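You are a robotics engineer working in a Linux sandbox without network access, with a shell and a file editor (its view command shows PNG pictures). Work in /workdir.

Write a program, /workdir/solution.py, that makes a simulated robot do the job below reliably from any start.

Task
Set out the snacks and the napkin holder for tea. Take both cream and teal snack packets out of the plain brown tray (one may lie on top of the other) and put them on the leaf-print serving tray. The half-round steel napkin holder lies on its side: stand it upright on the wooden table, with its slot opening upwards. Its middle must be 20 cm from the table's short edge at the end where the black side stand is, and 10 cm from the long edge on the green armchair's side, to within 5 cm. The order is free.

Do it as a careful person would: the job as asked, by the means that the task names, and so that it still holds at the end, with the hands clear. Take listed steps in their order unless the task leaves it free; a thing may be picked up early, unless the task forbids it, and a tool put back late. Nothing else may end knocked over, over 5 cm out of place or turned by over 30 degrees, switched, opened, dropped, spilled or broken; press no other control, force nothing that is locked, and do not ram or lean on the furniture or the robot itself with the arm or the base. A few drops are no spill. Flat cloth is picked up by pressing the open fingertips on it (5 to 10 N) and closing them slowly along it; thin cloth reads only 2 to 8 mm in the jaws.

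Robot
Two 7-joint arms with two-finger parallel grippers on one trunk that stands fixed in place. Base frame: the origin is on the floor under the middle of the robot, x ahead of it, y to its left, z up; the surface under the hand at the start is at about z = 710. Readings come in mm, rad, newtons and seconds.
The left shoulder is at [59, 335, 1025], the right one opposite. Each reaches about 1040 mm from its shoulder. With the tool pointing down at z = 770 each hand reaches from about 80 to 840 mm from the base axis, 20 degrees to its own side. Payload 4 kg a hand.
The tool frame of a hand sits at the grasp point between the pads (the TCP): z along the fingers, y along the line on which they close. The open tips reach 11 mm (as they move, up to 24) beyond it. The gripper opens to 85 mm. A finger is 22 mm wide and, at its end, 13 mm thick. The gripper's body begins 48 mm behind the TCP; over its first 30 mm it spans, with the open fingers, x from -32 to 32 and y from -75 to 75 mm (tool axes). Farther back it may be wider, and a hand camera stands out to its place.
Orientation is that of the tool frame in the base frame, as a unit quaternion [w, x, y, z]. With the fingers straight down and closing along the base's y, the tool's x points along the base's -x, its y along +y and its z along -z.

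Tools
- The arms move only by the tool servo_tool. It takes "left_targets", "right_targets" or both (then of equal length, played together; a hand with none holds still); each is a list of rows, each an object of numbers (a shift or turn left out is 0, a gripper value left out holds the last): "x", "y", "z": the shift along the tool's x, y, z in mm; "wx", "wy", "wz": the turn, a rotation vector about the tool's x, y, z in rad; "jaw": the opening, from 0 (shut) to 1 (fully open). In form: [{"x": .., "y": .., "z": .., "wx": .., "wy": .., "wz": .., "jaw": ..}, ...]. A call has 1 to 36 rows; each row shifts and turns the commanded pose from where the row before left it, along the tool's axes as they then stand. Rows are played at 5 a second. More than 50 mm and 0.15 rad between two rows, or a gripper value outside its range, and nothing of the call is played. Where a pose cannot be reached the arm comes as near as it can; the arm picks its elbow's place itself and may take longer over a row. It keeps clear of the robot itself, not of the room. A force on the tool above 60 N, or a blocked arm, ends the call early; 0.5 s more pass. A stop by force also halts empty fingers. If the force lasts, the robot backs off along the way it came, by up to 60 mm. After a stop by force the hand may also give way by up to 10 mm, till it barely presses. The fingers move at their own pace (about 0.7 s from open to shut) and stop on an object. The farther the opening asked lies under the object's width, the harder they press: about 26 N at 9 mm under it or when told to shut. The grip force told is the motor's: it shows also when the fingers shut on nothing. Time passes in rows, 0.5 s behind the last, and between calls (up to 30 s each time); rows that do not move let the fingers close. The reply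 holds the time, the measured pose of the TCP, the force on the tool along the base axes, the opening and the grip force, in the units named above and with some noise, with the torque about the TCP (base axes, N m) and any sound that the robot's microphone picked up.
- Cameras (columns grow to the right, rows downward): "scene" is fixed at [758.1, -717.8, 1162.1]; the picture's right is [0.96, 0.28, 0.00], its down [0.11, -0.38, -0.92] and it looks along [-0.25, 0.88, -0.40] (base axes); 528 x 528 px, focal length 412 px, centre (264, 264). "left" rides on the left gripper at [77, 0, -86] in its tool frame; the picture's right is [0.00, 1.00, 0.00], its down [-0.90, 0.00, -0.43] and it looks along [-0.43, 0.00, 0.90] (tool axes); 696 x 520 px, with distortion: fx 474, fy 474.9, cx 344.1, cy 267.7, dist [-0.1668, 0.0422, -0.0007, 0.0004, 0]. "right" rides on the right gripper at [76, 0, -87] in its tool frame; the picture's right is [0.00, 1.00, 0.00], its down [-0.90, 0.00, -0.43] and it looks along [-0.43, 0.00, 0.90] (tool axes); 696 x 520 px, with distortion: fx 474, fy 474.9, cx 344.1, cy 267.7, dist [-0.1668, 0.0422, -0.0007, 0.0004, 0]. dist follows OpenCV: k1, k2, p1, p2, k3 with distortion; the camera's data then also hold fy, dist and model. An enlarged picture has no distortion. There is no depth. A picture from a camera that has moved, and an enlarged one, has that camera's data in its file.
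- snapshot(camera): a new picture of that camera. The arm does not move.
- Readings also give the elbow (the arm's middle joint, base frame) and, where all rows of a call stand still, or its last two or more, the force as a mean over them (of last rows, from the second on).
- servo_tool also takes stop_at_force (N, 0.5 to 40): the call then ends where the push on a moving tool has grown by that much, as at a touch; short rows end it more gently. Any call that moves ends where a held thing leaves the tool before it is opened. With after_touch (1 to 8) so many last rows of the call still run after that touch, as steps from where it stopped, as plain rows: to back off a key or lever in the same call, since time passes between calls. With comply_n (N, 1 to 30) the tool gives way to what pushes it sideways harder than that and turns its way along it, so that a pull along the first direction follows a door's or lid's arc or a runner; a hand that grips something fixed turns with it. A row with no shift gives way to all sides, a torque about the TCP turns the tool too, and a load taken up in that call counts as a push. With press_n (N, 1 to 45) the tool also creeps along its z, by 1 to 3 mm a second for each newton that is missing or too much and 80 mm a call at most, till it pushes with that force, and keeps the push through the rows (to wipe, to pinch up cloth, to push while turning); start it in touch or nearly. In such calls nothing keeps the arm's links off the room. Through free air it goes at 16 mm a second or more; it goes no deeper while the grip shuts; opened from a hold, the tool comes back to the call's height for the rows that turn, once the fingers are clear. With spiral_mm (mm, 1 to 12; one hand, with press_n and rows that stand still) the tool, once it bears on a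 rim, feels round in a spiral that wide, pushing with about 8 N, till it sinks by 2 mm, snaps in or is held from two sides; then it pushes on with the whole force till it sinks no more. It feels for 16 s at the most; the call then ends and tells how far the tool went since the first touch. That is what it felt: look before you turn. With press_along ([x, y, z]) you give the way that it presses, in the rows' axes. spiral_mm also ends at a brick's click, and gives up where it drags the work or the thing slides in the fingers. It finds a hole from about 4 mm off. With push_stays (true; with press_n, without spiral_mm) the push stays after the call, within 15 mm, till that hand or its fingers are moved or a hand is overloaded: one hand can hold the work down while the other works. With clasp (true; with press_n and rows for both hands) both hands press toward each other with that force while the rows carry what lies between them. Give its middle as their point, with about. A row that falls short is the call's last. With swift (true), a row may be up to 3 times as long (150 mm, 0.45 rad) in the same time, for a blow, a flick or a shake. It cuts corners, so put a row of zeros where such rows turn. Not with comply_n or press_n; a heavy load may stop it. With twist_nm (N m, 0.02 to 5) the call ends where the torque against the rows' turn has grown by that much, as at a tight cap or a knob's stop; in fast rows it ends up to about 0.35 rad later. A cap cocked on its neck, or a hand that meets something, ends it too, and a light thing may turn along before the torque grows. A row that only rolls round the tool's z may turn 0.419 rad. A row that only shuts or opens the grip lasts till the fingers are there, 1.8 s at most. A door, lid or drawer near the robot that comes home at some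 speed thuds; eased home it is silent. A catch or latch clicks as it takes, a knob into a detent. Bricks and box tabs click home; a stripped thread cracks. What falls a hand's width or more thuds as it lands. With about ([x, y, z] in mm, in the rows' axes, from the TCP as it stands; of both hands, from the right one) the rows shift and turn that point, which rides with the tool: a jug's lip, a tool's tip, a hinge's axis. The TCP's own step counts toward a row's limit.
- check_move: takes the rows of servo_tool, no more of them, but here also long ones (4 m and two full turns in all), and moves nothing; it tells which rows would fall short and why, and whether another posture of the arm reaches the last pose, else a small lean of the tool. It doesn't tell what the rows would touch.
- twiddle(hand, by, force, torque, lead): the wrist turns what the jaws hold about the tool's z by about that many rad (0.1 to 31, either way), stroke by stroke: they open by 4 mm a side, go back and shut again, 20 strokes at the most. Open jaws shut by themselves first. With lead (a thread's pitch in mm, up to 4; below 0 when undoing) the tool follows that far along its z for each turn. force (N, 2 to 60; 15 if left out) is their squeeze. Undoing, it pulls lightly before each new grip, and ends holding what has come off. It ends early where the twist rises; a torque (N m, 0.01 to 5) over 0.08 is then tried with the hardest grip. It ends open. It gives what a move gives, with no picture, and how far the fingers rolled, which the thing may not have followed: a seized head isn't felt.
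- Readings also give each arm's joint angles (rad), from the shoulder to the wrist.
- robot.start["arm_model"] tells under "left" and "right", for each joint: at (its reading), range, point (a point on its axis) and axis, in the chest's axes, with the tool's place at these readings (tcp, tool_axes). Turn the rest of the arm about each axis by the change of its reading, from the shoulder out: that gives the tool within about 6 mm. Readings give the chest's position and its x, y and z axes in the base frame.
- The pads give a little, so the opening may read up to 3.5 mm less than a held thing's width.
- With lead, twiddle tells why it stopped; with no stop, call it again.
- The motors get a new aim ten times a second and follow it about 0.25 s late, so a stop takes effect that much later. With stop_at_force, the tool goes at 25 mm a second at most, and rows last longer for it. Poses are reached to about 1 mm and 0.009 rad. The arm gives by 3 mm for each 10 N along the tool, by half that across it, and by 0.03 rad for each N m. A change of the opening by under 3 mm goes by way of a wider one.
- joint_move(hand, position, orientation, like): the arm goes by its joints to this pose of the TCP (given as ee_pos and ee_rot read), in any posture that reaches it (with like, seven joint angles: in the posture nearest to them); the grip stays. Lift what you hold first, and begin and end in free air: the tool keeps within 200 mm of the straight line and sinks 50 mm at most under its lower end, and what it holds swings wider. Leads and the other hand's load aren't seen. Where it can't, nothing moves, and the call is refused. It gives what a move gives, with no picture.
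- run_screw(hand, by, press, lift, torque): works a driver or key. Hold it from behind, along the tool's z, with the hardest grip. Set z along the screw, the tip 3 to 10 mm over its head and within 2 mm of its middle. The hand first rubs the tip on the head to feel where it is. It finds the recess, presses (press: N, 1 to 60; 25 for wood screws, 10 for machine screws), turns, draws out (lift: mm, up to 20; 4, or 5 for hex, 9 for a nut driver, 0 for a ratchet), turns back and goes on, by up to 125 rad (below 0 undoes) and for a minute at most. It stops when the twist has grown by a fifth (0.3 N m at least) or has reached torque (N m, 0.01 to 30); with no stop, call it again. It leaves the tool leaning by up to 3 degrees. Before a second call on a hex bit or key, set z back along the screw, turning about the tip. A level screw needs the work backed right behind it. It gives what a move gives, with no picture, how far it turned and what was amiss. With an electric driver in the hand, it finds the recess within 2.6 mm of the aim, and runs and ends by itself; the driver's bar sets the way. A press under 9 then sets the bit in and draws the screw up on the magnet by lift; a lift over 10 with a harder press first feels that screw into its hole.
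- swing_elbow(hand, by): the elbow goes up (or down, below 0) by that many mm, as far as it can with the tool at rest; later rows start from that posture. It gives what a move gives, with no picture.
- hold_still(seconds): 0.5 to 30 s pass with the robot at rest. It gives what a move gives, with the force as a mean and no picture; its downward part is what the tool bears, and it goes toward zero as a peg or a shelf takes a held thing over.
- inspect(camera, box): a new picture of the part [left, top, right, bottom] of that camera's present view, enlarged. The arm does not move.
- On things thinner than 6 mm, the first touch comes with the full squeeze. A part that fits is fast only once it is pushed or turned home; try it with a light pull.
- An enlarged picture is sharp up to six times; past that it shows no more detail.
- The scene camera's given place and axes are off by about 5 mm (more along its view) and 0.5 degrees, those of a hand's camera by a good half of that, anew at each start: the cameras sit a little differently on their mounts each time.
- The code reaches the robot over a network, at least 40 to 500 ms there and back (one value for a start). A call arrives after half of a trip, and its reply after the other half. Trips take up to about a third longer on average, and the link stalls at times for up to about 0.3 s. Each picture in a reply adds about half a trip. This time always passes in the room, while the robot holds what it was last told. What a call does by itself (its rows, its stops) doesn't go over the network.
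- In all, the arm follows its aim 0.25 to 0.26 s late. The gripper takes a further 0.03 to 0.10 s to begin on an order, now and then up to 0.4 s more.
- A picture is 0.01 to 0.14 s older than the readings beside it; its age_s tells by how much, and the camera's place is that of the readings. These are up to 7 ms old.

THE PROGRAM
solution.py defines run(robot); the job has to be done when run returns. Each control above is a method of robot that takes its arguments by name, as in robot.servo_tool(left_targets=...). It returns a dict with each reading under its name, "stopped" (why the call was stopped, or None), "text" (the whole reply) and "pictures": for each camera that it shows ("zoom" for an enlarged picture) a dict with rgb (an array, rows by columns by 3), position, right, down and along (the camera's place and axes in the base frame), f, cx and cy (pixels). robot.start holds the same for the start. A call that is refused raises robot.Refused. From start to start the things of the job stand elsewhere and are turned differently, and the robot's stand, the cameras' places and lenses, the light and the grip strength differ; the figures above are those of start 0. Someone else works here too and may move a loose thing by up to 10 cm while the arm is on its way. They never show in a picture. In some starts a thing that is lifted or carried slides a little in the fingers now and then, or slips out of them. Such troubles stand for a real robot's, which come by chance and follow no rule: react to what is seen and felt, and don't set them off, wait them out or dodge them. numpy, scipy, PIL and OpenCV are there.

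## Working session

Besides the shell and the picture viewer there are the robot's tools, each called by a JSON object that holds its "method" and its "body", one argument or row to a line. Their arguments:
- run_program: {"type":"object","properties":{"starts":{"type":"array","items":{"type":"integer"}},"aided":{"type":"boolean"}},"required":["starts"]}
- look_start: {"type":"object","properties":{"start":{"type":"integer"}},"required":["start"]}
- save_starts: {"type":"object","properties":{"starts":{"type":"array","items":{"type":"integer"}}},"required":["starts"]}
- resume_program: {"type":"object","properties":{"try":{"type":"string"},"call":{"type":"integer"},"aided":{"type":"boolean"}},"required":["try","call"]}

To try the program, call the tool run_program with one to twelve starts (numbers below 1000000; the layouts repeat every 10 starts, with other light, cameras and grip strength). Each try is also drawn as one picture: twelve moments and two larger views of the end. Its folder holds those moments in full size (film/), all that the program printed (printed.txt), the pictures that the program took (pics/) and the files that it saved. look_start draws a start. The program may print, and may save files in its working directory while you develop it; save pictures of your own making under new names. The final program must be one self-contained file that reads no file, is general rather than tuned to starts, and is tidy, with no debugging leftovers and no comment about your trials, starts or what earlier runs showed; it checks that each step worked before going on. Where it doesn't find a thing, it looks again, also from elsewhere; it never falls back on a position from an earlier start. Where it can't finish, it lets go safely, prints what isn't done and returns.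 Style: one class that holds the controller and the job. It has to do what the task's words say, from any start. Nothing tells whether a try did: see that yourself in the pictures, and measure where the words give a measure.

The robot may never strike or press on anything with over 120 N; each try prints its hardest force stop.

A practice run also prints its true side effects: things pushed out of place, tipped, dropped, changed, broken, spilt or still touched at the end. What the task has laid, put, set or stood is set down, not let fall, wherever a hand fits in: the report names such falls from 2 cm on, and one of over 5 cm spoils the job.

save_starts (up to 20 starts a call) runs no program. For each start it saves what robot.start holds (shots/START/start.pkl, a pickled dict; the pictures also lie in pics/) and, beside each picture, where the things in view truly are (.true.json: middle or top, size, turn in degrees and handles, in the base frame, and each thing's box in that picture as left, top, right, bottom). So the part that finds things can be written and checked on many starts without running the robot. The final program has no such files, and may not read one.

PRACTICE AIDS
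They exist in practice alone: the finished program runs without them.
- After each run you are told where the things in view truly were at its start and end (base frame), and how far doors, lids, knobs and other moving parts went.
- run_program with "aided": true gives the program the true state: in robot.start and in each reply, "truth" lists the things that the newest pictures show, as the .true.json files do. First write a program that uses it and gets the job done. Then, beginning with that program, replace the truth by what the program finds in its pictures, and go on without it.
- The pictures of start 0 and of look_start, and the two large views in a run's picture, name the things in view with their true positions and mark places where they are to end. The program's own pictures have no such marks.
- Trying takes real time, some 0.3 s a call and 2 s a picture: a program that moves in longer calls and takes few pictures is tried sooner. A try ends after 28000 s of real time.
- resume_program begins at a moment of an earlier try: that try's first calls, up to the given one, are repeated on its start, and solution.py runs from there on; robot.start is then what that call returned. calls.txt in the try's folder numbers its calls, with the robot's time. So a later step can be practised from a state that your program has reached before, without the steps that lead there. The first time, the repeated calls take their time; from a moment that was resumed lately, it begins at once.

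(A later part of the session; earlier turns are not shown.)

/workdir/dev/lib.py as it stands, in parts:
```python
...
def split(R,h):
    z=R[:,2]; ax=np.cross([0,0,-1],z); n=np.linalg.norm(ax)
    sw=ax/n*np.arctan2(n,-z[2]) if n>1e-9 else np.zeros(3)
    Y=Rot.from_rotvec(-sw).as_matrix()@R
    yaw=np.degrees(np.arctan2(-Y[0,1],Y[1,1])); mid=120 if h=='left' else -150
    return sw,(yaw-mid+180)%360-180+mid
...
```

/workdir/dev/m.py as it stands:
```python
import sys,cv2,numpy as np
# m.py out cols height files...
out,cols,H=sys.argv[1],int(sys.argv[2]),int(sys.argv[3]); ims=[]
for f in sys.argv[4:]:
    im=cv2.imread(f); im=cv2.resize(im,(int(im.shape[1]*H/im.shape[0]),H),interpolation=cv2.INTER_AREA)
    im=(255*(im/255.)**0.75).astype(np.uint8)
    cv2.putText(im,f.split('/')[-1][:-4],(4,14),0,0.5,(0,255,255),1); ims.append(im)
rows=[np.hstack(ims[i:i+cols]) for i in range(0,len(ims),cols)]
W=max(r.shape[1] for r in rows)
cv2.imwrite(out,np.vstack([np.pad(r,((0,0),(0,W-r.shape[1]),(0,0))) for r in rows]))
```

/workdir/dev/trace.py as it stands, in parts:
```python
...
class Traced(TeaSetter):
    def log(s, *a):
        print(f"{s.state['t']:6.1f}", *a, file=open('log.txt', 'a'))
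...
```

```bash
cd /workdir/runs; ls 020_start190; cut -c1-190 020_start190/log.txt | grep -v "find" | head -120
```

```text
calls.txt
film
film.png
log.txt
pics
printed.txt
solution.py
x01.pkl
x01.png
x02.pkl
x02.png
x03.pkl
x03.png
x04.pkl
x04.png
x05.pkl
x05.png
x06.pkl
x06.png
x07.pkl
x07.png
x08.pkl
x08.png
x09.pkl
x09.png
x10.pkl
x10.png
x11.pkl
x11.png
x12.pkl
x12.png
x13.pkl
x13.png
x14.pkl
x14.png
x15.pkl
x15.png
x16.pkl
x16.png
x17.pkl
x17.png
x18.pkl
x18.png
x19.pkl
x19.png
x20.pkl
x20.png
x21.pkl
x21.png
x22.pkl
x22.png
x23.pkl
x23.png
x24.pkl
x24.png
   8.1 r travel<look<search_corner<survey [ 767. -110. 1089.] F [0.6, -1.5, 0.4] M0.03 o 85.2 g 0.0 el [ 347. -250. 1324.] 
   8.1    truth [('snac', 661, 178, 742, 89.0), ('snac', 661, 177, 723, 90.0), ('napk', 621, 304, 725, 39.0)]
  14.2 r travel<look<search_tray<survey [ 388. -303. 1089.] F [0.3, -0.5, 0.9] M0.04 o 85.2 g 0.2 el [ -52. -346. 1429.] 
  14.2    truth [('snac', 661, 178, 742, 89.0), ('snac', 661, 177, 723, 90.0), ('napk', 621, 304, 725, 39.0), ('leaf', 436, -147, 718, -179.0)]
  17.8 r travel<look<search_tray<packet_step [ 411. -158. 1089.] F [-0.5, 0.2, -0.3] M0.02 o 85.2 g 0.1 el [  19. -354. 1444.] 
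  17.8    truth [('snac', 661, 178, 742, 89.0), ('snac', 661, 177, 723, 90.0), ('napk', 621, 304, 725, 39.0), ('leaf', 436, -147, 718, -179.0)]
  27.7    truth [('snac', 661, 178, 742, 89.0), ('snac', 661, 177, 723, 90.0), ('napk', 621, 304, 725, 39.0), ('leaf', 436, -147, 718, -179.0)]
  33.1 r travel<park<serve<packet_step [ 520. -580. 1030.] F [-0.2, -0.1, -1.0] M0.01 o 85.2 g 0.1 el [ 282. -552. 1303.] 
  38.6 l travel<aim_at_packet<pinch<serve [661. 227. 918.] F [0.0, 0.5, 0.5] M0.04 o 85.2 g 0.1 el [ 366.  346. 1315.] 
  38.6    truth [('snac', 661, 178, 742, 89.0), ('snac', 661, 177, 723, 90.0), ('napk', 621, 304, 725, 39.0)]
  41.5 l move<aim_at_packet [662. 232. 823.] F [0.8, -0.8, -0.1] M0.03 o 85.2 g 0.0 el [ 396.  347. 1281.] 
  41.5    truth [('snac', 661, 178, 742, 89.0), ('snac', 661, 177, 723, 90.0), ('napk', 621, 304, 725, 39.0)]
  44.1 l move<pinch [660. 178. 795.] F [0.8, 0.2, -0.4] M0.01 o 85.2 g 0.1 el [ 399.  247. 1260.] 
  48.3 l move<pinch [660. 178. 751.] F [-0.4, -0.1, 0.2] M0.01 o 85.2 g 0.2 el [ 412.  246. 1240.] 17 (left hand): the force on the tool changed by as muc
  50.4 l pinch<serve<packet_step<persist [660. 178. 748.] F [0.4, -0.3, 1.5] M0.02 o 85.2 g 0.3 el [ 414.  247. 1239.] 
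  54.2 l pinch<serve [660. 178. 762.] F [-0.4, -1.0, 1.3] M0.05 o 9.9 g 2.2 el [ 408.  246. 1248.] 
  56.0 l move<pinch [660. 178. 793.] F [0.5, -1.1, -1.8] M0.04 o 5.4 g 7.2 el [ 397.  250. 1264.] 
  57.9    weight -0.35 -0.13
  57.9 l still [-0.7, 0.2, -0.8] [660. 178. 793.] F [-0.7, 0.2, -0.8] M0.03 o 5.4 g 6.7 el [ 397.  250. 1264.] 
  59.4 l move<serve [660. 178. 812.] F [-0.8, 0.0, 0.0] M0.06 o 5.4 g 7.2 el [ 394.  252. 1274.] 
  59.4 FAULT ('Pm', 10)
  61.6 l move<serve [659. -19. 813.] F [0.1, -0.2, -0.8] M0.04 o 44.7 g 0.0 el [ 398.  142. 1191.] 
  61.6 LET GO
  63.1 l grip<let_go [659. -19. 813.] F [-0.6, 0.3, 0.0] M0.01 o 75.1 g 0.1 el [ 398.  142. 1191.] 
  65.3 l move<back_off [659. -19. 923.] F [1.0, -0.1, 0.0] M0.03 o 75.1 g 0.0 el [ 386.  145. 1207.] 
  69.4 l travel<park<make_room<look [ 588.  255. 1089.] F [-0.4, -0.2, -0.8] M0.03 o 75.1 g 0.1 el [ 153.  326. 1433.] 
  70.7 l grip<travel [ 588.  255. 1089.] F [-0.1, -0.8, -0.3] M0.04 o 84.7 g 0.1 el [ 152.  323. 1436.] 
  74.8 r travel<look<search_tray<packet_step [ 410. -157. 1090.] F [0.0, 0.3, -0.4] M0.02 o 85.2 g 0.1 el [  21. -357. 1444.] 
  74.8    truth [('snac', 652, 47, 738, None), ('snac', 662, 177, 722, None), ('napk', 621, 304, 725, 39.0), ('leaf', 436, -147, 718, -179.0)]
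  79.8    truth [('snac', 652, 47, 738, None), ('snac', 662, 177, 722, None), ('napk', 621, 304, 725, 39.0), ('leaf', 436, -147, 718, -179.0)]
  85.7 r travel<park<serve<packet_step [ 520. -580. 1030.] F [0.1, -0.1, 0.1] M0.04 o 85.2 g 0.0 el [ 286. -548. 1307.] 
  90.8 l travel<aim_at_packet<pinch<serve [654. 109. 918.] F [-0.2, 0.7, 0.3] M0.01 o 84.7 g 0.1 el [ 375.  279. 1297.] 
  90.8    truth [('snac', 652, 47, 738, None), ('snac', 662, 177, 722, None), ('napk', 621, 304, 725, 39.0), ('leaf', 436, -147, 718, -179.0)]
  93.5 l move<aim_at_packet [651. 111. 823.] F [0.2, 0.3, 0.6] M0.04 o 84.7 g 0.0 el [ 398.  278. 1270.] 
  93.5    truth [('snac', 652, 47, 738, None), ('snac', 662, 177, 722, None), ('napk', 621, 304, 725, 39.0), ('leaf', 436, -147, 718, -179.0)]
  96.3 l move<pinch [645.  57. 796.] F [0.2, -0.5, 0.3] M0.07 o 84.7 g 0.1 el [ 389.  181. 1240.] 
 102.2 l move<pinch [646.  58. 726.] F [0.1, -0.8, 0.7] M0.05 o 84.7 g 0.8 el [ 405.  171. 1203.] 
 104.3 l pinch<serve<packet_step<persist [646.  57. 723.] F [-0.1, 0.1, 0.4] M0.08 o 85.1 g 1.0 el [ 407.  173. 1200.] 
 108.3 l pinch<serve [646.  58. 736.] F [1.0, -0.1, 2.1] M0.02 o 6.5 g 8.3 el [ 404.  174. 1209.] 
 110.0 l move<pinch [646.  58. 767.] F [-0.4, -0.2, -0.2] M0.04 o 6.0 g 7.1 el [ 396.  179. 1222.] 
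 111.8    weight -0.79 -0.11
 111.8 l still [0.6, -0.4, -1.5] [646.  58. 767.] F [0.6, -0.4, -1.5] M0.02 o 6.0 g 6.7 el [ 396.  179. 1222.] 
 113.5 l move<serve [646.  58. 812.] F [-1.0, 0.0, -0.5] M0.01 o 6.0 g 7.2 el [ 388.  185. 1248.] 
 115.2 l move<serve [646. -18. 811.] F [0.0, -0.5, 0.1] M0.02 o 6.0 g 6.6 el [ 389.  142. 1205.] 
 115.2    truth [('snac', 647, -35, 802, None), ('snac', 662, 177, 722, None), ('napk', 621, 304, 725, 39.0), ('leaf', 436, -147, 718, -179.0)]
 119.5 l move<serve [ 377. -146.  792.] F [-0.8, -0.5, 0.6] M0.04 o 6.0 g 6.9 el [ 242.   64. 1295.] 
 119.5    truth [('snac', 379, -163, 783, None), ('snac', 662, 177, 722, None), ('napk', 621, 304, 725, 39.0), ('leaf', 436, -147, 718, -179.0)]
 124.3 l move<set_down [ 377. -144.  747.] F [-0.8, 0.0, -1.0] M0.04 o 6.0 g 6.2 el [ 251.   48. 1271.] 
 126.4 l grip<set_down [ 377. -144.  747.] F [1.6, -0.4, -0.9] M0.04 o 59.9 g 0.0 el [ 250.   47. 1269.] 
 128.3 l move<back_off [ 378. -144.  817.] F [0.4, 0.5, 0.3] M0.01 o 59.9 g 0.1 el [ 233.   71. 1307.] 
 129.8 l move<travel [ 378. -145.  880.] F [0.3, -0.7, 1.0] M0.02 o 59.9 g 0.1 el [ 222.   92. 1331.] 
 133.0 l travel<park<make_room<look [ 587.  255. 1090.] F [-0.6, -1.0, 1.3] M0.01 o 59.9 g 0.1 el [ 153.  324. 1435.] 
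 134.6 l grip<travel [ 587.  254. 1089.] F [-0.9, 0.3, -0.2] M0.02 o 85.2 g 0.0 el [ 150.  323. 1434.] 
 138.7 r travel<look<search_tray<packet_step [ 409. -157. 1089.] F [-0.5, -0.7, 0.9] M0.03 o 85.2 g 0.2 el [  20. -356. 1442.] 
 138.7    truth [('snac', 348, -129, 727, None), ('snac', 662, 177, 722, None), ('napk', 621, 304, 725, 39.0), ('leaf', 436, -147, 718, -179.0)]
 138.7    truth [('snac', 348, -129, 727, None), ('snac', 662, 177, 722, None), ('napk', 621, 304, 725, 39.0), ('leaf', 436, -147, 718, -179.0)]
 146.8 r travel<park<serve<packet_step [ 520. -580. 1030.] F [0.6, -0.5, 0.6] M0.03 o 85.2 g 0.1 el [ 282. -552. 1305.] 
 152.2 l travel<aim_at_packet<pinch<serve [658. 229. 918.] F [-0.8, 0.2, -0.2] M0.05 o 85.2 g 0.0 el [ 361.  346. 1316.] 
 152.2    truth [('snac', 348, -129, 727, None), ('snac', 662, 177, 722, None), ('napk', 621, 304, 725, 39.0)]
 154.9 l move<aim_at_packet [657. 232. 823.] F [-0.3, -0.4, -0.3] M0.01 o 85.2 g 0.1 el [ 388.  345. 1289.] 
 154.9    truth [('snac', 348, -129, 727, None), ('snac', 662, 177, 722, None), ('napk', 621, 304, 725, 39.0)]
 157.7 l move<pinch [657. 179. 795.] F [0.0, 0.2, 0.5] M0.02 o 85.2 g 0.1 el [ 401.  251. 1263.] 
 163.2 l move<pinch [658. 180. 735.] F [0.0, -0.1, 1.4] M0.02 o 85.2 g 0.3 el [ 416.  247. 1231.] 23 (left hand): the force on the tool changed by as muc
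 165.3 l pinch<serve<packet_step<persist [658. 180. 733.] F [0.6, -0.1, 1.8] M0.05 o 85.2 g 0.4 el [ 415.  249. 1231.] 
 169.3 l pinch<serve [658. 180. 746.] F [-0.1, 0.0, 2.1] M0.05 o 7.8 g 14.6 el [ 414.  252. 1239.] 
 171.5 l move<pinch [658. 179. 777.] F [-0.1, 0.4, -0.2] M0.03 o 5.0 g 29.8 el [ 402.  254. 1257.] 
 173.4    weight -0.65 -0.15
 173.4 l still [0.0, 0.1, 0.1] [658. 179. 777.] F [0.0, 0.1, 0.1] M0.05 o 5.0 g 29.7 el [ 402.  254. 1257.] 
 175.1 l move<serve [658. 179. 812.] F [-0.3, -0.3, 0.1] M0.04 o 5.0 g 28.8 el [ 394.  254. 1271.] 
 175.1 FAULT ('Pm', 68)
 176.8 l move<serve [659.  48. 811.] F [0.0, 0.9, -0.8] M0.05 o 44.9 g 0.2 el [ 396.  180. 1226.] 
 176.8 LET GO
 178.2 l grip<let_go [659.  47. 812.] F [0.9, -0.6, 0.7] M0.03 o 74.7 g 0.0 el [ 395.  181. 1229.] 
 180.5 l move<back_off [659.  48. 920.] F [-0.5, 0.2, -0.1] M0.01 o 74.7 g 0.0 el [ 381.  191. 1259.] 
 184.8 l travel<park<make_room<look [ 588.  255. 1089.] F [-0.3, 0.5, 0.5] M0.03 o 74.7 g 0.0 el [ 149.  322. 1433.] 
 186.1 l grip<travel [ 588.  255. 1089.] F [0.4, 0.2, 0.2] M0.02 o 84.8 g 0.1 el [ 152.  323. 1435.] 
 190.2 r travel<look<search_tray<packet_step [ 410. -157. 1089.] F [-0.1, -0.6, -0.4] M0.03 o 85.2 g 0.1 el [  19. -358. 1443.] 
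 190.2    truth [('snac', 348, -129, 727, None), ('snac', 657, 148, 724, None), ('napk', 621, 304, 725, 39.0), ('leaf', 436, -147, 718, -179.0)]
 196.2 r travel<park<make_room<look [ 520. -580. 1030.] F [-1.1, 0.0, 0.2] M0.04 o 85.2 g 0.1 el [ 284. -552. 1304.] 
 198.2    truth [('snac', 348, -129, 727, None), ('snac', 657, 148, 724, None), ('napk', 621, 304, 725, 39.0)]
 205.5 l travel<aim_at_packet<pinch<serve [664. 200. 918.] F [-0.8, 0.4, -0.5] M0.05 o 84.8 g 0.0 el [ 377.  325. 1301.] 
 205.5    truth [('snac', 348, -129, 727, None), ('snac', 657, 148, 724, None), ('napk', 621, 304, 725, 39.0)]
 208.2 l move<aim_at_packet [661. 208. 823.] F [-0.5, 0.7, 0.3] M0.02 o 84.8 g 0.0 el [ 400.  334. 1274.] 
 208.2    truth [('snac', 348, -129, 727, None), ('snac', 657, 148, 724, None), ('napk', 621, 304, 725, 39.0), ('leaf', 436, -147, 718, -179.0)]
 210.9 l move<pinch [654. 154. 795.] F [1.2, -0.3, 0.3] M0.06 o 84.8 g 0.1 el [ 397.  239. 1260.] 
 216.9 l move<pinch [654. 154. 727.] F [0.7, -0.2, 1.6] M0.02 o 85.2 g 0.3 el [ 418.  234. 1227.] 25 (left hand): the force on the tool changed by as muc
 219.0 l pinch<serve<packet_step<persist [654. 154. 727.] F [-0.5, 0.1, 1.8] M0.09 o 85.2 g 0.1 el [ 418.  234. 1227.] 
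 222.9 l pinch<serve [655. 154. 740.] F [0.1, -1.2, 3.6] M0.03 o 5.9 g 15.8 el [ 413.  233. 1233.] 
 224.6 l move<pinch [654. 155. 770.] F [-0.4, 0.0, -0.1] M0.06 o 6.6 g 9.0 el [ 403.  237. 1250.] 
 226.4    weight -0.23 -0.03
 226.4 l still [0.2, -0.2, -0.9] [654. 155. 771.] F [0.2, -0.2, -0.9] M0.02 o 6.6 g 9.3 el [ 403.  237. 1250.] 
 228.2 l move<serve [655. 155. 812.] F [-1.2, -0.4, -0.5] M0.02 o 6.6 g 9.0 el [ 393.  242. 1266.] 
 230.5 l move<serve [655. -19. 812.] F [0.1, 0.3, 0.0] M0.04 o 6.6 g 9.0 el [ 398.  144. 1193.] 
 230.5    truth [('snac', 348, -129, 727, None), ('snac', 653, -25, 795, None), ('napk', 622, 304, 725, 39.0), ('leaf', 436, -147, 718, -179.0)]
 234.2 l move<serve [ 480. -143.  791.] F [0.1, -0.2, -1.1] M0.02 o 6.6 g 8.8 el [ 296.   62. 1251.] 
 234.2    truth [('snac', 348, -129, 727, None), ('snac', 481, -149, 774, None), ('napk', 622, 304, 725, 39.0), ('leaf', 436, -147, 718, -179.0)]
 238.8 l move<set_down [ 483. -141.  746.] F [0.3, -0.1, 0.0] M0.05 o 6.6 g 8.9 el [ 307.   55. 1226.] 
 240.9 l grip<set_down [ 483. -140.  746.] F [0.1, 0.1, 0.8] M0.02 o 60.5 g 0.2 el [ 307.   55. 1226.] 
 242.8 l move<back_off [ 483. -141.  816.] F [-0.5, 0.4, -0.2] M0.03 o 60.5 g 0.2 el [ 295.   70. 1262.] 
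 244.2 l move<travel [ 483. -140.  879.] F [0.3, 0.2, -0.1] M0.02 o 60.5 g 0.0 el [ 283.   86. 1284.] 
 247.3 l travel<park<make_room<look [ 588.  255. 1089.] F [0.3, -0.5, 0.3] M0.05 o 60.5 g 0.0 el [ 153.  323. 1436.] 
 248.6 l grip<travel [ 588.  255. 1089.] F [0.4, -0.1, -0.3] M0.03 o 85.2 g 0.0 el [ 150.  322. 1434.] 
 252.7 r travel<look<search_tray<packet_step [ 410. -157. 1089.] F [-0.7, -0.1, -0.4] M0.02 o 85.2 g 0.0 el [  15. -355. 1443.] 
 252.7    truth [('snac', 348, -129, 727, None), ('snac', 484, -150, 725, None), ('napk', 622, 304, 725, 39.0), ('leaf', 436, -147, 718, -179.0)]
 252.7    truth [('snac', 348, -129, 727, None), ('snac', 484, -150, 725, None), ('napk', 622, 304, 725, 39.0), ('leaf', 436, -147, 718, -179.0)]
```

```bash
cd /workdir/runs; cut -c1-170 020_start183/log.txt | grep -v "travel\|aim_at\|grip<\|back_off" | sed -e 's/ el \[.*\]//' | head -100; cat 020_start183/printed.txt | head -20
```

```text
   8.2    truth [('snac', 661, 178, 742, 89.0), ('snac', 661, 177, 723, 90.0), ('napk', 621, 304, 725, 39.0), ('leaf', 544, -134, 718, -177.0)]
   8.2    find 1 corner [1.58, 1.68, 1.22] [([981.0, 50.0, 710.0], -1.0)]
  14.1    truth [('snac', 661, 178, 742, 89.0), ('snac', 661, 177, 723, 90.0), ('napk', 621, 304, 725, 39.0), ('leaf', 544, -134, 718, -177.0)]
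  14.1    find 2 tray [1.02, 1.2] [([541.0, -126.0, 725.0], 2.0)]
  17.8    truth [('snac', 661, 178, 742, 89.0), ('snac', 661, 177, 723, 90.0), ('napk', 621, 304, 725, 39.0), ('leaf', 544, -134, 718, -177.0)]
  17.8    find 3 tray [1.17, 1.37] [([542.0, -131.0, 725.0], 3.0)]
  17.8    find 3 packet [0.14] []
  28.0    truth [('snac', 661, 178, 742, 89.0), ('snac', 661, 177, 723, 90.0), ('napk', 621, 304, 725, 39.0), ('leaf', 544, -134, 718, -177.0)]
  28.0    find 4 packet [1.07, 1.15, 0.14] [([660.0, 172.0, 735.0], -1.0)]
  38.8    truth [('snac', 661, 178, 742, 89.0), ('snac', 661, 177, 723, 90.0), ('napk', 621, 304, 725, 39.0), ('leaf', 544, -134, 718, -177.0)]
  38.8    find 5 packet [1.12, 1.11, 0.15] [([660.0, 178.0, 735.0], -1.0)]
  41.2    truth [('snac', 661, 178, 742, 89.0), ('snac', 661, 177, 723, 90.0), ('napk', 621, 304, 725, 39.0), ('leaf', 544, -134, 718, -177.0)]
  41.2    find 6 packet [1.06, 1.07, 0.13] [([660.0, 177.0, 735.0], -1.0)]
  43.8 l move<pinch [660. 178. 795.] F [0.0, -0.3, 0.1] M0.02 o 85.0 g 0.0 
  48.1 l move<pinch [660. 178. 751.] F [-1.0, 0.1, 0.7] M0.01 o 85.0 g 0.2 18 (left hand): the force on the tool changed by as muc
  50.2 l pinch<serve<packet_step<persist [660. 178. 748.] F [0.4, 0.3, 1.7] M0.04 o 85.0 g 0.1 
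  53.9 l pinch<serve [660. 177. 761.] F [0.2, -0.1, 2.7] M0.03 o 6.5 g 13.6 
  55.5 l move<pinch [660. 178. 792.] F [0.2, 0.3, -0.2] M0.04 o 5.7 g 11.5 
  57.3    weight -0.44 0.0
  57.3 l still [0.0, 0.2, 0.0] [660. 178. 792.] F [0.0, 0.2, 0.0] M0.02 o 5.7 g 10.8 
  58.7 l move<serve [659. 178. 812.] F [-0.3, 0.9, -1.4] M0.03 o 5.2 g 10.7 
  58.7 FAULT ('Pm', 73)
  60.3 l move<serve [661.  46. 813.] F [0.0, 0.9, 1.1] M0.06 o 44.7 g 0.0 
  60.3 LET GO
  73.8    truth [('snac', 669, 135, 744, None), ('snac', 661, 177, 722, None), ('napk', 621, 304, 725, 39.0), ('leaf', 544, -134, 718, -177.0)]
  73.8    find 7 tray [1.16, 1.36] [([541.0, -130.0, 725.0], 3.0)]
  73.8    find 7 packet [0.31] []
  81.7    truth [('snac', 669, 135, 744, None), ('snac', 661, 177, 722, None), ('napk', 621, 304, 725, 39.0), ('leaf', 544, -134, 718, -177.0)]
  81.7    find 8 packet [0.69, 0.72, 0.13] [([658.0, 135.0, 735.0], -2.0)]
  88.6    truth [('snac', 669, 135, 744, None), ('snac', 661, 177, 722, None), ('napk', 621, 304, 725, 39.0), ('leaf', 544, -134, 718, -177.0)]
  88.6    find 9 packet [0.83, 0.83, 0.15] [([657.0, 137.0, 735.0], -4.0)]
  91.1    truth [('snac', 669, 135, 744, None), ('snac', 661, 177, 722, None), ('napk', 621, 304, 725, 39.0), ('leaf', 544, -134, 718, -177.0)]
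  91.1    find 10 packet [0.81, 0.83, 0.13] [([659.0, 136.0, 735.0], -3.0)]
  93.7 l move<pinch [657. 135. 795.] F [0.0, 0.2, 0.2] M0.02 o 84.9 g 0.2 
  99.2 l move<pinch [658. 137. 732.] F [-0.2, 1.2, 0.8] M0.04 o 84.9 g 0.1 23 (left hand): the force on the tool changed by as muc
 101.2 l pinch<serve<packet_step<persist [658. 137. 730.] F [0.3, -1.0, 1.1] M0.06 o 85.2 g 0.6 
 105.8 l pinch<serve [658. 138. 742.] F [0.1, 0.0, 1.5] M0.03 o 7.3 g 5.5 
 107.4 l move<pinch [658. 137. 774.] F [0.3, -0.4, -0.8] M0.03 o 7.3 g 4.6 
 109.2    weight -0.97 -0.01
 109.2 l still [0.0, -0.6, -2.1] [658. 137. 774.] F [0.0, -0.6, -2.1] M0.01 o 7.3 g 4.6 
 110.9 l move<serve [658. 137. 812.] F [-0.6, -1.3, -0.5] M0.04 o 7.3 g 4.0 
 113.0 l move<serve [656. -21. 809.] F [0.0, 0.3, 0.0] M0.02 o 7.3 g 4.3 
 113.0    truth [('snac', 659, -19, 804, None), ('snac', 657, 21, 777, None), ('napk', 621, 304, 725, 39.0), ('leaf', 544, -134, 718, -177.0)]
 113.0    find 11 tray [0.84, 0.98] [([553.0, -131.0, 725.0], 5.0)]
 116.9 l move<serve [ 481. -133.  794.] F [0.1, -0.2, 0.6] M0.05 o 6.7 g 3.6 
 116.9    truth [('snac', 483, -131, 789, None), ('snac', 479, -91, 763, None), ('napk', 621, 304, 725, 39.0), ('leaf', 544, -134, 718, -177.0)]
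 116.9    find 12 tray [0.84, 0.97] [([553.0, -133.0, 725.0], 5.0)]
 121.8 l move<set_down [ 477. -135.  747.] F [0.1, 0.1, 0.3] M0.02 o 7.2 g 4.0 
 135.7    truth [('snac', 478, -135, 740, None), ('snac', 472, -92, 723, None), ('napk', 621, 304, 725, 39.0), ('leaf', 544, -134, 718, -177.0)]
 135.7    find 13 tray [1.21, 1.39] [([541.0, -130.0, 725.0], 3.0)]
 135.7    find 13 packet [0.46, 0.49, 0.3] [([468.0, -92.0, 735.0], -3.0)]
 135.7    truth [('snac', 478, -135, 740, None), ('snac', 472, -92, 723, None), ('napk', 621, 304, 725, 39.0), ('leaf', 544, -134, 718, -177.0)]
 135.7    find 14 packet [0.15] []
 140.5    truth [('snac', 478, -135, 740, None), ('snac', 472, -92, 723, None), ('napk', 621, 304, 725, 39.0), ('leaf', 544, -134, 718, -177.0)]
 140.5    find 15 packet [0.3] []
 143.8    truth [('snac', 478, -135, 740, None), ('snac', 472, -92, 723, None), ('napk', 621, 304, 725, 39.0), ('leaf', 544, -134, 718, -177.0)]
 143.8    find 16 packet [0.19] []
 149.5    truth [('snac', 478, -135, 740, None), ('snac', 472, -92, 723, None), ('napk', 621, 304, 725, 39.0), ('leaf', 544, -134, 718, -177.0)]
 149.5    find 17 packet [0.19] []
 153.0    truth [('snac', 478, -135, 740, None), ('snac', 472, -92, 723, None), ('napk', 621, 304, 725, 39.0)]
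 153.0    find 18 packet [0.18] []
 156.9    truth [('snac', 478, -135, 740, None), ('snac', 472, -92, 723, None), ('napk', 621, 304, 725, 39.0)]
 156.9    find 19 packet [0.15] []
 160.2    truth [('snac', 478, -135, 740, None), ('snac', 472, -92, 723, None), ('napk', 621, 304, 725, 39.0)]
 160.2    find 20 packet [0.17] []
 168.3    truth [('snac', 478, -135, 740, None), ('snac', 472, -92, 723, None), ('napk', 621, 304, 725, 39.0), ('leaf', 544, -134, 718, -177.0)]
 168.3    find 21 packet [0.51, 0.54, 0.31] [([470.0, -96.0, 735.0], -2.0)]
 170.9    truth [('snac', 478, -135, 740, None), ('snac', 472, -92, 723, None), ('napk', 621, 304, 725, 39.0), ('leaf', 544, -134, 718, -177.0)]
 170.9    find 22 packet [0.5, 0.53, 0.3] [([470.0, -96.0, 735.0], -2.0)]
 173.4 r move<pinch [471. -95. 794.] F [0.4, 0.0, 0.2] M0.02 o 85.3 g 0.1 
 179.2 r move<pinch [471. -98. 731.] F [0.1, -0.8, 0.4] M0.04 o 85.3 g 0.1 24 (right hand): the force on the tool changed by as mu
 181.2 r pinch<serve<packet_step<persist [471. -97. 728.] F [-0.4, -0.3, 2.1] M0.04 o 85.3 g 0.6 
 184.9 r pinch<serve [471. -97. 742.] F [-0.7, 0.5, 3.2] M0.05 o 8.2 g 9.0 
 186.6 r move<pinch [471. -97. 773.] F [-0.4, -0.3, -1.4] M0.04 o 8.1 g 8.0 
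 188.4    weight 0.05 -0.67
 188.4 l still [0.8, -0.3, -0.7] [ 588.  255. 1089.] F [0.8, -0.3, -0.7] M0.04 o 85.2 g 0.0 
 192.2 r move<serve [ 601. -128.  791.] F [0.2, 0.1, -1.2] M0.03 o 8.1 g 7.7 
 195.7 r move<set_down [ 598. -127.  748.] F [0.0, -0.1, -0.2] M0.06 o 8.1 g 7.8 
 205.0    truth [('snac', 562, -133, 739, None), ('snac', 607, -126, 724, None), ('napk', 621, 304, 725, 39.0), ('leaf', 544, -134, 718, -177.0)]
 205.0    find 23 tray [1.17, 1.35] [([542.0, -131.0, 725.0], 3.0)]
 205.0    find 23 packet [0.3] []
 205.0    truth [('snac', 562, -133, 739, None), ('snac', 607, -126, 724, None), ('napk', 621, 304, 725, 39.0), ('leaf', 544, -134, 718, -177.0)]
 205.0    find 24 packet [0.16] []
 208.8    truth [('snac', 562, -133, 739, None), ('snac', 607, -126, 724, None), ('napk', 621, 304, 725, 39.0), ('leaf', 544, -134, 718, -177.0)]
 208.8    find 25 packet [0.22] []
 212.1    truth [('snac', 562, -133, 739, None), ('snac', 607, -126, 724, None), ('napk', 621, 304, 725, 39.0), ('leaf', 544, -134, 718, -177.0)]
 212.1    find 26 packet [0.32] []
 217.8    truth [('snac', 562, -133, 739, None), ('snac', 607, -126, 724, None), ('napk', 621, 304, 725, 39.0), ('leaf', 544, -134, 718, -177.0)]
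 217.8    find 27 packet [0.24] []
 221.3    truth [('snac', 562, -133, 739, None), ('snac', 607, -126, 724, None), ('napk', 621, 304, 725, 39.0)]
 221.3    find 28 packet [0.18] []
 225.1    truth [('snac', 562, -133, 739, None), ('snac', 607, -126, 724, None), ('napk', 621, 304, 725, 39.0)]
 225.1    find 29 packet [0.15] []
 228.4    truth [('snac', 562, -133, 739, None), ('snac', 607, -126, 724, None), ('napk', 621, 304, 725, 39.0)]
 228.4    find 30 packet [0.15] []
 228.4 LET GO
 232.8    truth [('snac', 562, -133, 739, None), ('snac', 607, -126, 724, None), ('napk', 621, 304, 725, 39.0), ('leaf', 544, -134, 718, -177.0)]
 232.8    find 31 tray [1.16, 1.36] [([541.0, -130.0, 725.0], 3.0)]
 232.8    find 31 packet [0.31] []
 236.6    truth [('snac', 562, -133, 739, None), ('snac', 607, -126, 724, None), ('napk', 621, 304, 725, 39.0), ('leaf', 544, -134, 718, -177.0)]
Trying again: injected slip
Trying again: no snack packet is to be seen
Trying again: no snack packet is to be seen
Trying again: no snack packet is to be seen
Trying again: no snack packet is to be seen
Trying again: no snack packet is to be seen
Trying again: no snack packet is to be seen
Trying again: no snack packet is to be seen
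Trying again: no snack packet is to be seen
Trying again: no snack packet is to be seen
served False
```

```bash
cd /workdir/dev; R=../runs/020_start183; python m.py v.png 3 330 $R/x08.png $R/x10.png $R/x11.png $R/x13.png $R/x22.png $R/x23.png
```

```text
(no output)
```

View /workdir/dev/v.png

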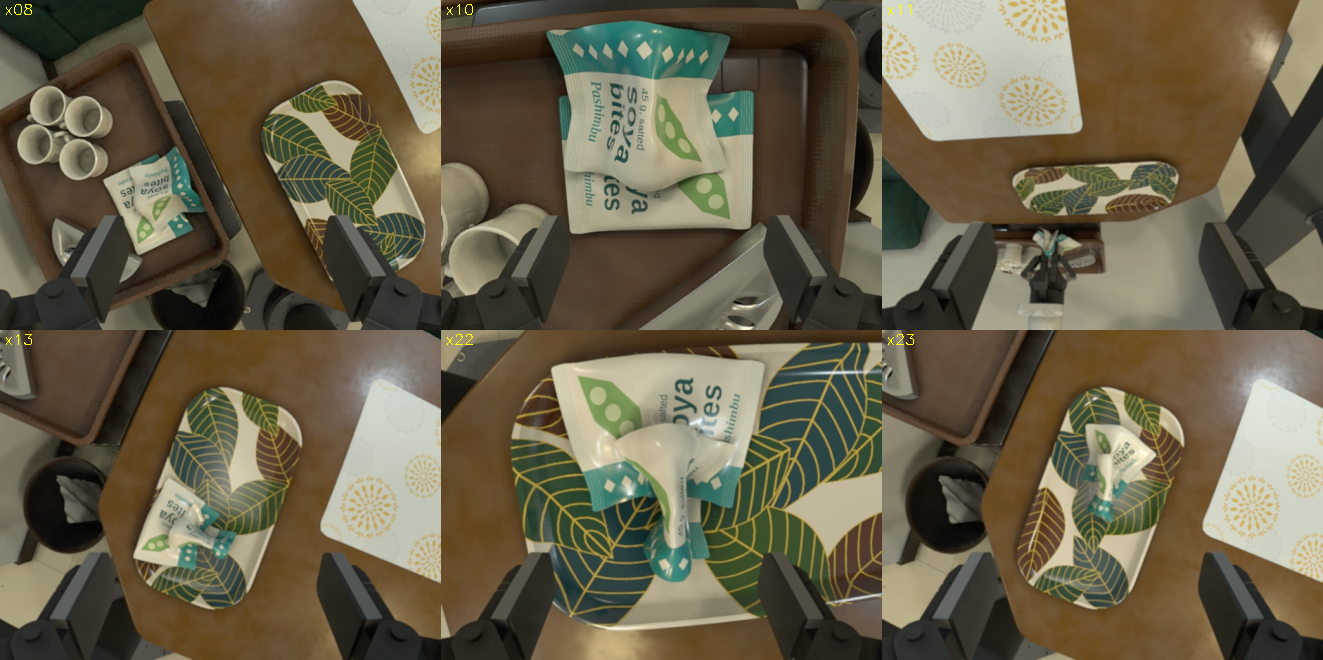

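```bash
cd /workdir/dev; cat > pk.py <<'E'
import sys,re,glob
for d in sorted(sum([glob.glob('../runs/'+a) for a in sys.argv[1:]],[])):
    L=open(d+'/log.txt').read().splitlines(); out=[]; tr=None
    def sn(l): return [tuple(map(int,m)) for m in re.findall(r"'snac', (-?\d+), (-?\d+), (-?\d+)",l)]
    for i,l in enumerate(L):
        if 'truth' in l and sn(l): tr=sn(l)
        if ' pinch<serve<' in l:
            z=re.search(r'\[(.*?)\]',l).group(1).replace('.','').split()
            w=next((x for x in L[i:i+4] if 'weight' in x),''); s=next((x for x in L[i:i+5] if 'still' in x),'')
            ww=w.split()[2+(l.split()[1]=='r')] if w else '-'
            og=re.search(r' o (\S+) g (\S+)',L[i+2]) if i+2<len(L) else None
            out.append(f"\n   {tr} {l.split()[1]} pinch {','.join(z)} w{ww} {og.group(0) if og else ''}")
        if 'FAULT' in l: out.append(' FAULT'+l.split('FAULT')[1])
        elif 'left the tool' in l or 'held thing' in l: out.append(' SLIP '+re.search(r'\[(.*?)\]',l).group(0)+l.split()[2][:14])
    print(d[8:],''.join(out),'\n   end',tr)
E
python pk.py '020_start18[0-2]' '020_start18[4-9]' '020_start191'
```

```text
020_start180 
   [(661, 178, 742), (661, 177, 723)] l pinch 660,176,749 w-0.64  o 6.0 g 7.1 FAULT ('Pm', 100)
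   [(671, 167, 742), (663, 177, 723)] l pinch 664,172,733 w-0.82  o 7.7 g 9.0
   [(384, -156, 745), (378, -142, 723)] r pinch 355,-147,744 w-0.48  o 4.8 g 9.1 
   end [(518, -165, 732), (453, -105, 724)]
020_start181 
   [(611, 178, 742), (611, 177, 723)] l pinch 617,178,749 w-0.65  o 5.5 g 15.3 FAULT ('Pm', 91)
   [(609, 121, 749), (611, 177, 722)] l pinch 613,120,732 w-0.63  o 5.6 g 8.5
   [(324, -365, 727), (617, 183, 721)] l pinch 620,182,732 w-0.48  o 4.7 g 19.4 FAULT ('Pm', 41)
   [(324, -365, 727), (613, 121, 740)] l pinch 608,121,727 w-0.57  o 4.7 g 16.3 
   end [(324, -365, 727), (303, -233, 729)]
020_start182 
   [(611, 228, 742), (611, 227, 723)] l pinch 617,224,748 w-0.39  o 6.1 g 9.7 FAULT ('Pm', 82)
   [(622, 186, 745), (612, 227, 722)] l pinch 616,182,731 w-0.77  o 5.6 g 7.1
   [(366, -276, 742), (383, -230, 721)] r pinch 373,-260,732 w-0.64  o 8.3 g 9.5
   [(368, -128, 745), (403, -115, 722)] r pinch 394,-138,744 w-0.66  o 7.1 g 14.2 
   end [(365, -258, 728), (416, -127, 723)]
020_start184 
   [(661, 178, 742), (661, 177, 723)] l pinch 663,179,748 w-0.46  o 5.9 g 5.9 FAULT ('Pm', 64)
   [(668, 106, 756), (662, 177, 722)] l pinch 660,110,730 w-0.67  o 5.0 g 7.7
   [(448, -349, 731), (660, 179, 722)] l pinch 660,179,732 w-0.28  o 5.4 g 10.6 FAULT ('Pm', 14)
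   [(448, -349, 731), (657, 49, 739)] l pinch 662,59,724 w-1.89  o 7.0 g 5.6 
   end [(448, -349, 731), (394, -246, 726)]
020_start185 
   [(611, 178, 742), (611, 177, 723)] l pinch 617,185,749 w-0.52  o 6.9 g 9.1 FAULT ('Pm', 55)
   [(612, 115, 752), (612, 177, 722)] l pinch 614,124,730 w-0.82  o 5.0 g 6.4
   [(327, -531, 731), (420, -329, 730)] r pinch 416,-326,747 w-0.49  o 7.2 g 7.0 SLIP [ 316. -399.  763.]move<set_down
   [(327, -531, 731), (312, -396, 725)] r pinch 309,-388,734 w-0.64  o 9.0 g 8.8 
   end [(327, -531, 731), (308, -398, 724)]
020_start186 
   [(661, 228, 742), (661, 227, 723)] l pinch 664,226,749 w-0.28  o 7.8 g 7.0 FAULT ('Pm', 46)
   [(666, 157, 754), (661, 227, 722)] l pinch 659,153,759 w-0.4  o 6.6 g 1.7
   [(659, 158, 753), (661, 226, 722)] l pinch 662,227,733 w-0.74  o 7.7 g 9.4 FAULT ('Pm', -4)
   [(618, 59, 732), (667, 117, 761)] l pinch 668,112,759 w-0.43  o 7.5 g 8.0
   [(631, 38, 732), (377, -379, 729)] r pinch 385,-379,726 w-0.17  o 7.3 g 3.1
   [(631, 38, 732), (371, -246, 724)] r pinch 369,-245,726 w-0.49  o 7.4 g 5.2
   [(631, 38, 732), (366, -364, 725)] r pinch 364,-347,727 w-0.41  o 6.5 g 1.7
   [(631, 38, 732), (383, -235, 724)] r pinch 377,-266,733 w0.01  o 6.1 g 0.0
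   [(631, 38, 732), (385, -251, 725)] r pinch 380,-238,726 w-0.44  o 8.4 g 13.1 
   end [(631, 38, 732), (363, -371, 725)]
020_start187 
   [(661, 178, 742), (661, 177, 723)] l pinch 665,174,748 w-0.58  o 5.8 g 5.3 FAULT ('Pm', 37)
   [(669, 108, 754), (662, 177, 722)] l pinch 665,103,760 w-0.63  o 5.7 g 6.4
   [(457, -217, 724), (662, 176, 722)] l pinch 662,176,731 w-0.56  o 5.3 g 11.1 FAULT ('Pm', 95)
   [(457, -217, 724), (660, 145, 726)] l pinch 663,147,727 w-0.44  o 5.7 g 4.9 
   end [(457, -217, 724), (422, -87, 723)]
020_start188 
   [(611, 228, 742), (611, 227, 723)] l pinch 614,225,748 w-0.49  o 6.1 g 7.9 FAULT ('Pm', 28)
   [(608, 90, 733), (611, 227, 722)] l pinch 604,92,724 w-0.7  o 5.3 g 8.8
   [(410, -230, 726), (611, 227, 722)] l pinch 609,225,732 w-0.53  o 6.0 g 6.8 FAULT ('Pm', 86)
   [(410, -230, 726), (608, 180, 736)] l pinch 604,178,727 w-  o 7.3 g 4.0 SLIP [603. 179. 772.]move<pinch
   [(410, -230, 726), (593, 185, 730)] l pinch 591,186,727 w-0.52  o 5.8 g 9.4 
   end [(410, -230, 726), (375, -99, 724)]
020_start189 
   [(611, 228, 742), (611, 227, 723)] l pinch 613,233,751 w-0.32  o 7.1 g 5.9 FAULT ('Pm', 19)
   [(612, 94, 721), (611, 227, 721)] l pinch 613,100,726 w-1.62  o 7.8 g 5.3
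   [(348, -415, 726), (611, 227, 721)] l pinch 611,230,734 w-0.76  o 3.8 g 30.9 FAULT ('Pm', 77)
   [(348, -415, 726), (610, 183, 732)] l pinch 612,189,727 w-0.41  o 6.1 g 8.5 
   end [(348, -415, 726), (315, -308, 724)]
020_start191 
   [(611, 178, 742), (611, 177, 723)] l pinch 614,178,748 w-0.22  o 5.4 g 13.4 FAULT ('Pm', 1)
   [(618, 45, 737), (612, 177, 722)] r pinch 626,47,723 w-0.61  o 6.6 g 4.3
   [(335, -361, 725), (612, 177, 722)] l pinch 610,176,732 w-0.41  o 7.4 g 4.7 FAULT ('Pm', 59) 
   end [(335, -361, 725), (601, 65, 751)]
```

```bash
cd /workdir/dev; python pk.py '016*' '017*' '018*' '019*' > /tmp/pk.txt; python - <<'E'
t=open('/tmp/pk.txt').read()
import re
for b in re.split(r'\n(?=0\d\d_)',t):
    if b.count('pinch ')>2: print(b)
E
```

```text
016_start60 
   None l pinch 659,174,746 w-  o 5.7 g 11.5
   None l pinch 659,174,761 w- 
   None l pinch 660,177,731 w-  o 7.2 g 6.8
   None l pinch 660,176,745 w-  
   end None
016_start61 
   None l pinch 613,180,750 w-  o 3.6 g 29.9
   None l pinch 613,182,762 w- 
   None l pinch 615,178,732 w-  o 6.2 g 12.2
   None l pinch 614,178,746 w-  
   end None
016_start62 
   None l pinch 612,222,748 w-  o 6.8 g 9.1
   None l pinch 612,222,761 w- 
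   None l pinch 617,224,731 w-  o 6.2 g 12.2
   None l pinch 616,225,745 w-  
   end None
016_start63 
   None l pinch 660,176,748 w-  o 6.1 g 9.1
   None l pinch 659,177,762 w- 
   None l pinch 661,176,731 w-  o 6.3 g 9.2
   None l pinch 661,176,745 w-  
   end None
016_start64 
   None l pinch 661,180,746 w-  o 7.2 g 5.7
   None l pinch 662,183,760 w- 
   None l pinch 661,178,732 w-  o 6.1 g 3.8
   None l pinch 661,178,745 w-  
   end None
016_start65 
   None l pinch 615,177,748 w-  o 7.0 g 5.9
   None l pinch 615,182,760 w- 
   None l pinch 611,177,732 w-  o 6.2 g 0.1
   None l pinch 610,180,746 w-  SLIP [610. 179. 777.]move<pinch<ser
   None l pinch 610,183,728 w-  o 4.6 g 30.8
   None l pinch 611,184,742 w-  
   end None
016_start66 
   None l pinch 655,230,749 w-  o 4.6 g 29.5
   None l pinch 656,234,762 w-  SLIP [655. 234. 792.]move<set_down<
   None l pinch 659,230,737 w-  o 3.7 g 28.6
   None l pinch 659,234,750 w- 
   None l pinch 658,223,730 w-  o 4.9 g 12.1
   None l pinch 658,222,743 w-  
   end None
016_start67 
   None l pinch 663,179,749 w-  o 5.6 g 20.1
   None l pinch 664,180,762 w- 
   None l pinch 655,177,731 w-  o 4.8 g 14.2
   None l pinch 654,177,745 w-  
   end None
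016_start68 
   None l pinch 606,225,747 w-  o 5.7 g 5.8
   None l pinch 607,225,760 w- 
   None l pinch 606,227,731 w-  o 6.9 g 4.2
   None l pinch 607,227,745 w-  
   end None
016_start69 
   None l pinch 611,227,749 w-  o 5.4 g 19.8
   None l pinch 611,232,761 w- 
   None l pinch 613,227,732 w-  o 6.0 g 13.6
   None l pinch 613,227,746 w-  
   end None
016_start70 
   None l pinch 665,172,749 w-  o 6.2 g 4.9
   None l pinch 665,173,761 w- 
   None l pinch 666,173,732 w-  o 5.6 g 10.6
   None l pinch 666,173,744 w-  
   end None
016_start71 
   None l pinch 611,178,748 w-  o 4.7 g 31.6
   None l pinch 611,181,761 w- 
   None l pinch 613,177,732 w-  o 7.9 g 5.8
   None l pinch 613,178,746 w-  
   end None
017_start100 
   [(661, 178, 742), (661, 177, 723)] l pinch 665,178,748 w-  o 5.4 g 11.1 FAULT ('Py', 70)
   [(658, 118, 751), (661, 177, 722)] l pinch 659,120,728 w-  o 5.5 g 6.0
   [(482, -140, 727), (662, 185, 721)] l pinch 663,186,733 w-  o 5.5 g 13.0 
   end [(482, -140, 727), (348, -149, 725)]
017_start101 
   [(611, 178, 742), (611, 177, 723)] l pinch 613,179,748 w-  o 6.5 g 9.6 FAULT ('Py', 45)
   [(620, 86, 761), (611, 176, 722)] l pinch 618,83,766 w-  o 6.2 g 6.9
   [(354, -375, 724), (611, 176, 722)] l pinch 614,178,732 w-  o 4.3 g 13.3 
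   end [(354, -375, 724), (310, -254, 725)]
017_start102 
   [(611, 228, 742), (611, 227, 723)] l pinch 612,224,749 w-  o 6.0 g 0.1 SLIP [612. 224. 794.]move<pinch
   [(618, 226, 744), (611, 227, 722)] l pinch 610,222,737 w-  o 9.4 g 10.7 FAULT ('Py', 20)
   [(604, 103, 757), (617, 163, 746)] l pinch 619,164,732 w-  o 8.6 g 8.7
   [(619, 51, 730), (388, -279, 726)] r pinch 381,-274,726 w-  o 8.0 g 4.6
   [(619, 51, 730), (391, -133, 727)] r pinch 392,-140,726 w-  o 6.8 g 1.4
   [(619, 51, 730), (372, -248, 724)] r pinch 374,-253,726 w-  o 5.1 g 5.7
   [(619, 51, 730), (392, -114, 724)] r pinch 395,-106,726 w-  o 7.2 g 2.3
   [(619, 51, 730), (371, -260, 723)] r pinch 371,-263,726 w-  o 6.4 g 1.4
   [(619, 51, 730), (387, -142, 724)] r pinch 388,-146,726 w-  o 5.9 g 5.5 
   end [(619, 51, 730), (374, -285, 723)]
017_start103 
   [(661, 178, 742), (661, 177, 723)] l pinch 664,178,748 w-  o 6.6 g 4.6 FAULT ('Py', -5)
   [(670, 38, 723), (662, 177, 722)] l pinch 662,178,731 w-  o 7.2 g 6.5
   [(670, 38, 723), (608, -139, 726)] l pinch 667,41,723 w-  o 7.4 g 4.9 
   end [(482, -140, 726), (608, -139, 726)]
017_start104 
   [(661, 178, 742), (661, 177, 723)] l pinch 665,182,748 w-  o 7.4 g 6.1 FAULT ('Py', -40)
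   [(650, -11, 722), (661, 177, 722)] l pinch 662,182,734 w-  o 8.0 g 6.2 SLIP [661. 183. 813.]move<serve
   [(650, -11, 722), (665, 186, 725)] l pinch 668,191,728 w-  o 7.2 g 5.8
   [(650, -11, 722), (421, -357, 726)] r pinch 655,-7,722 w-  o 7.4 g 4.2 
   end [(380, -238, 726), (421, -357, 726)]
017_start105 
   [(611, 178, 742), (611, 177, 723)] l pinch 611,177,749 w-  o 6.9 g 5.3 FAULT ('Pt', 10)
   [(417, -356, 727), (611, 177, 722)] r pinch 425,-352,753 w-  o 4.7 g 0.1 SLIP [ 424. -351.  792.]move<pinch
   [(415, -365, 725), (611, 177, 722)] r pinch 419,-360,747 w-  o 1.5 g 9.3 SLIP [ 310. -514.  792.]move<serve
   [(368, -414, 730), (611, 177, 722)] r pinch 369,-407,734 w-  o 8.1 g 17.0
   [(310, -543, 723), (611, 177, 722)] l pinch 612,178,731 w-  o 6.3 g 10.9 
   end [(310, -543, 723), (314, -405, 724)]
017_start106 
   [(661, 228, 742), (661, 227, 723)] l pinch 655,229,748 w-  o 7.6 g 5.7 FAULT ('Pt', -20)
   [(436, -273, 732), (660, 227, 722)] r pinch 440,-272,741 w-  o 7.0 g 3.1
   [(355, -385, 725), (660, 227, 722)] l pinch 663,226,731 w-  o 7.4 g 6.8 
   end [(355, -385, 725), (366, -254, 727)]
017_start107 
   [(661, 178, 742), (661, 177, 723)] l pinch 666,180,747 w-  o 6.4 g 4.7 FAULT ('Pt', -70)
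   [(459, -197, 727), (663, 177, 722)] r pinch 454,-196,726 w-  o 4.8 g 8.8
   [(441, -85, 728), (663, 177, 722)] l pinch 665,180,732 w-  o 7.5 g 5.9 
   end [(441, -85, 728), (409, -211, 725)]
017_start108 
   [(611, 228, 742), (611, 227, 723)] l pinch 621,226,747 w-  o 5.2 g 19.5 FAULT ('Py', 32)
   [(612, 102, 738), (616, 227, 723)] l pinch 618,224,731 w-  o 4.8 g 20.2
   [(615, -45, 720), (383, -214, 725)] r pinch 613,-41,723 w-  o 3.9 g 19.1 
   end [(391, -89, 726), (383, -214, 725)]
017_start109 
   [(611, 228, 742), (611, 227, 723)] l pinch 614,236,747 w-  o 7.5 g 6.3 FAULT ('Py', 8)
   [(619, 89, 734), (611, 227, 722)] l pinch 614,235,732 w-  o 8.3 g 6.3
   [(469, -253, 723), (350, -410, 725)] r pinch 475,-254,723 w-  o 5.9 g 6.5 
   end [(326, -268, 726), (350, -410, 725)]
017_start110 
   [(661, 178, 742), (661, 177, 723)] l pinch 666,178,747 w-  o 6.8 g 9.1 FAULT ('Pt', 40)
   [(641, -51, 725)] r pinch 650,-47,724 w-  o 6.7 g 1.9
   [(494, -128, 728), (663, 177, 722)] l pinch 661,176,731 w-  o 5.1 g 22.2
   [(424, -157, 723), (383, -144, 735)] r pinch 404,-150,730 w-  SLIP [ 404. -150.  745.]pinch<serve 
   end [(424, -156, 721), (386, -148, 738)]
017_start111 
   [(611, 178, 742), (611, 177, 723)] l pinch 613,178,748 w-  o 6.7 g 8.9 FAULT ('Py', 58)
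   [(618, 116, 752), (611, 177, 722)] l pinch 613,115,729 w-  o 6.2 g 10.2
   [(345, -367, 733), (605, 164, 722)] l pinch 604,163,732 w-  o 5.8 g 8.9 
   end [(345, -367, 733), (311, -237, 726)]
```

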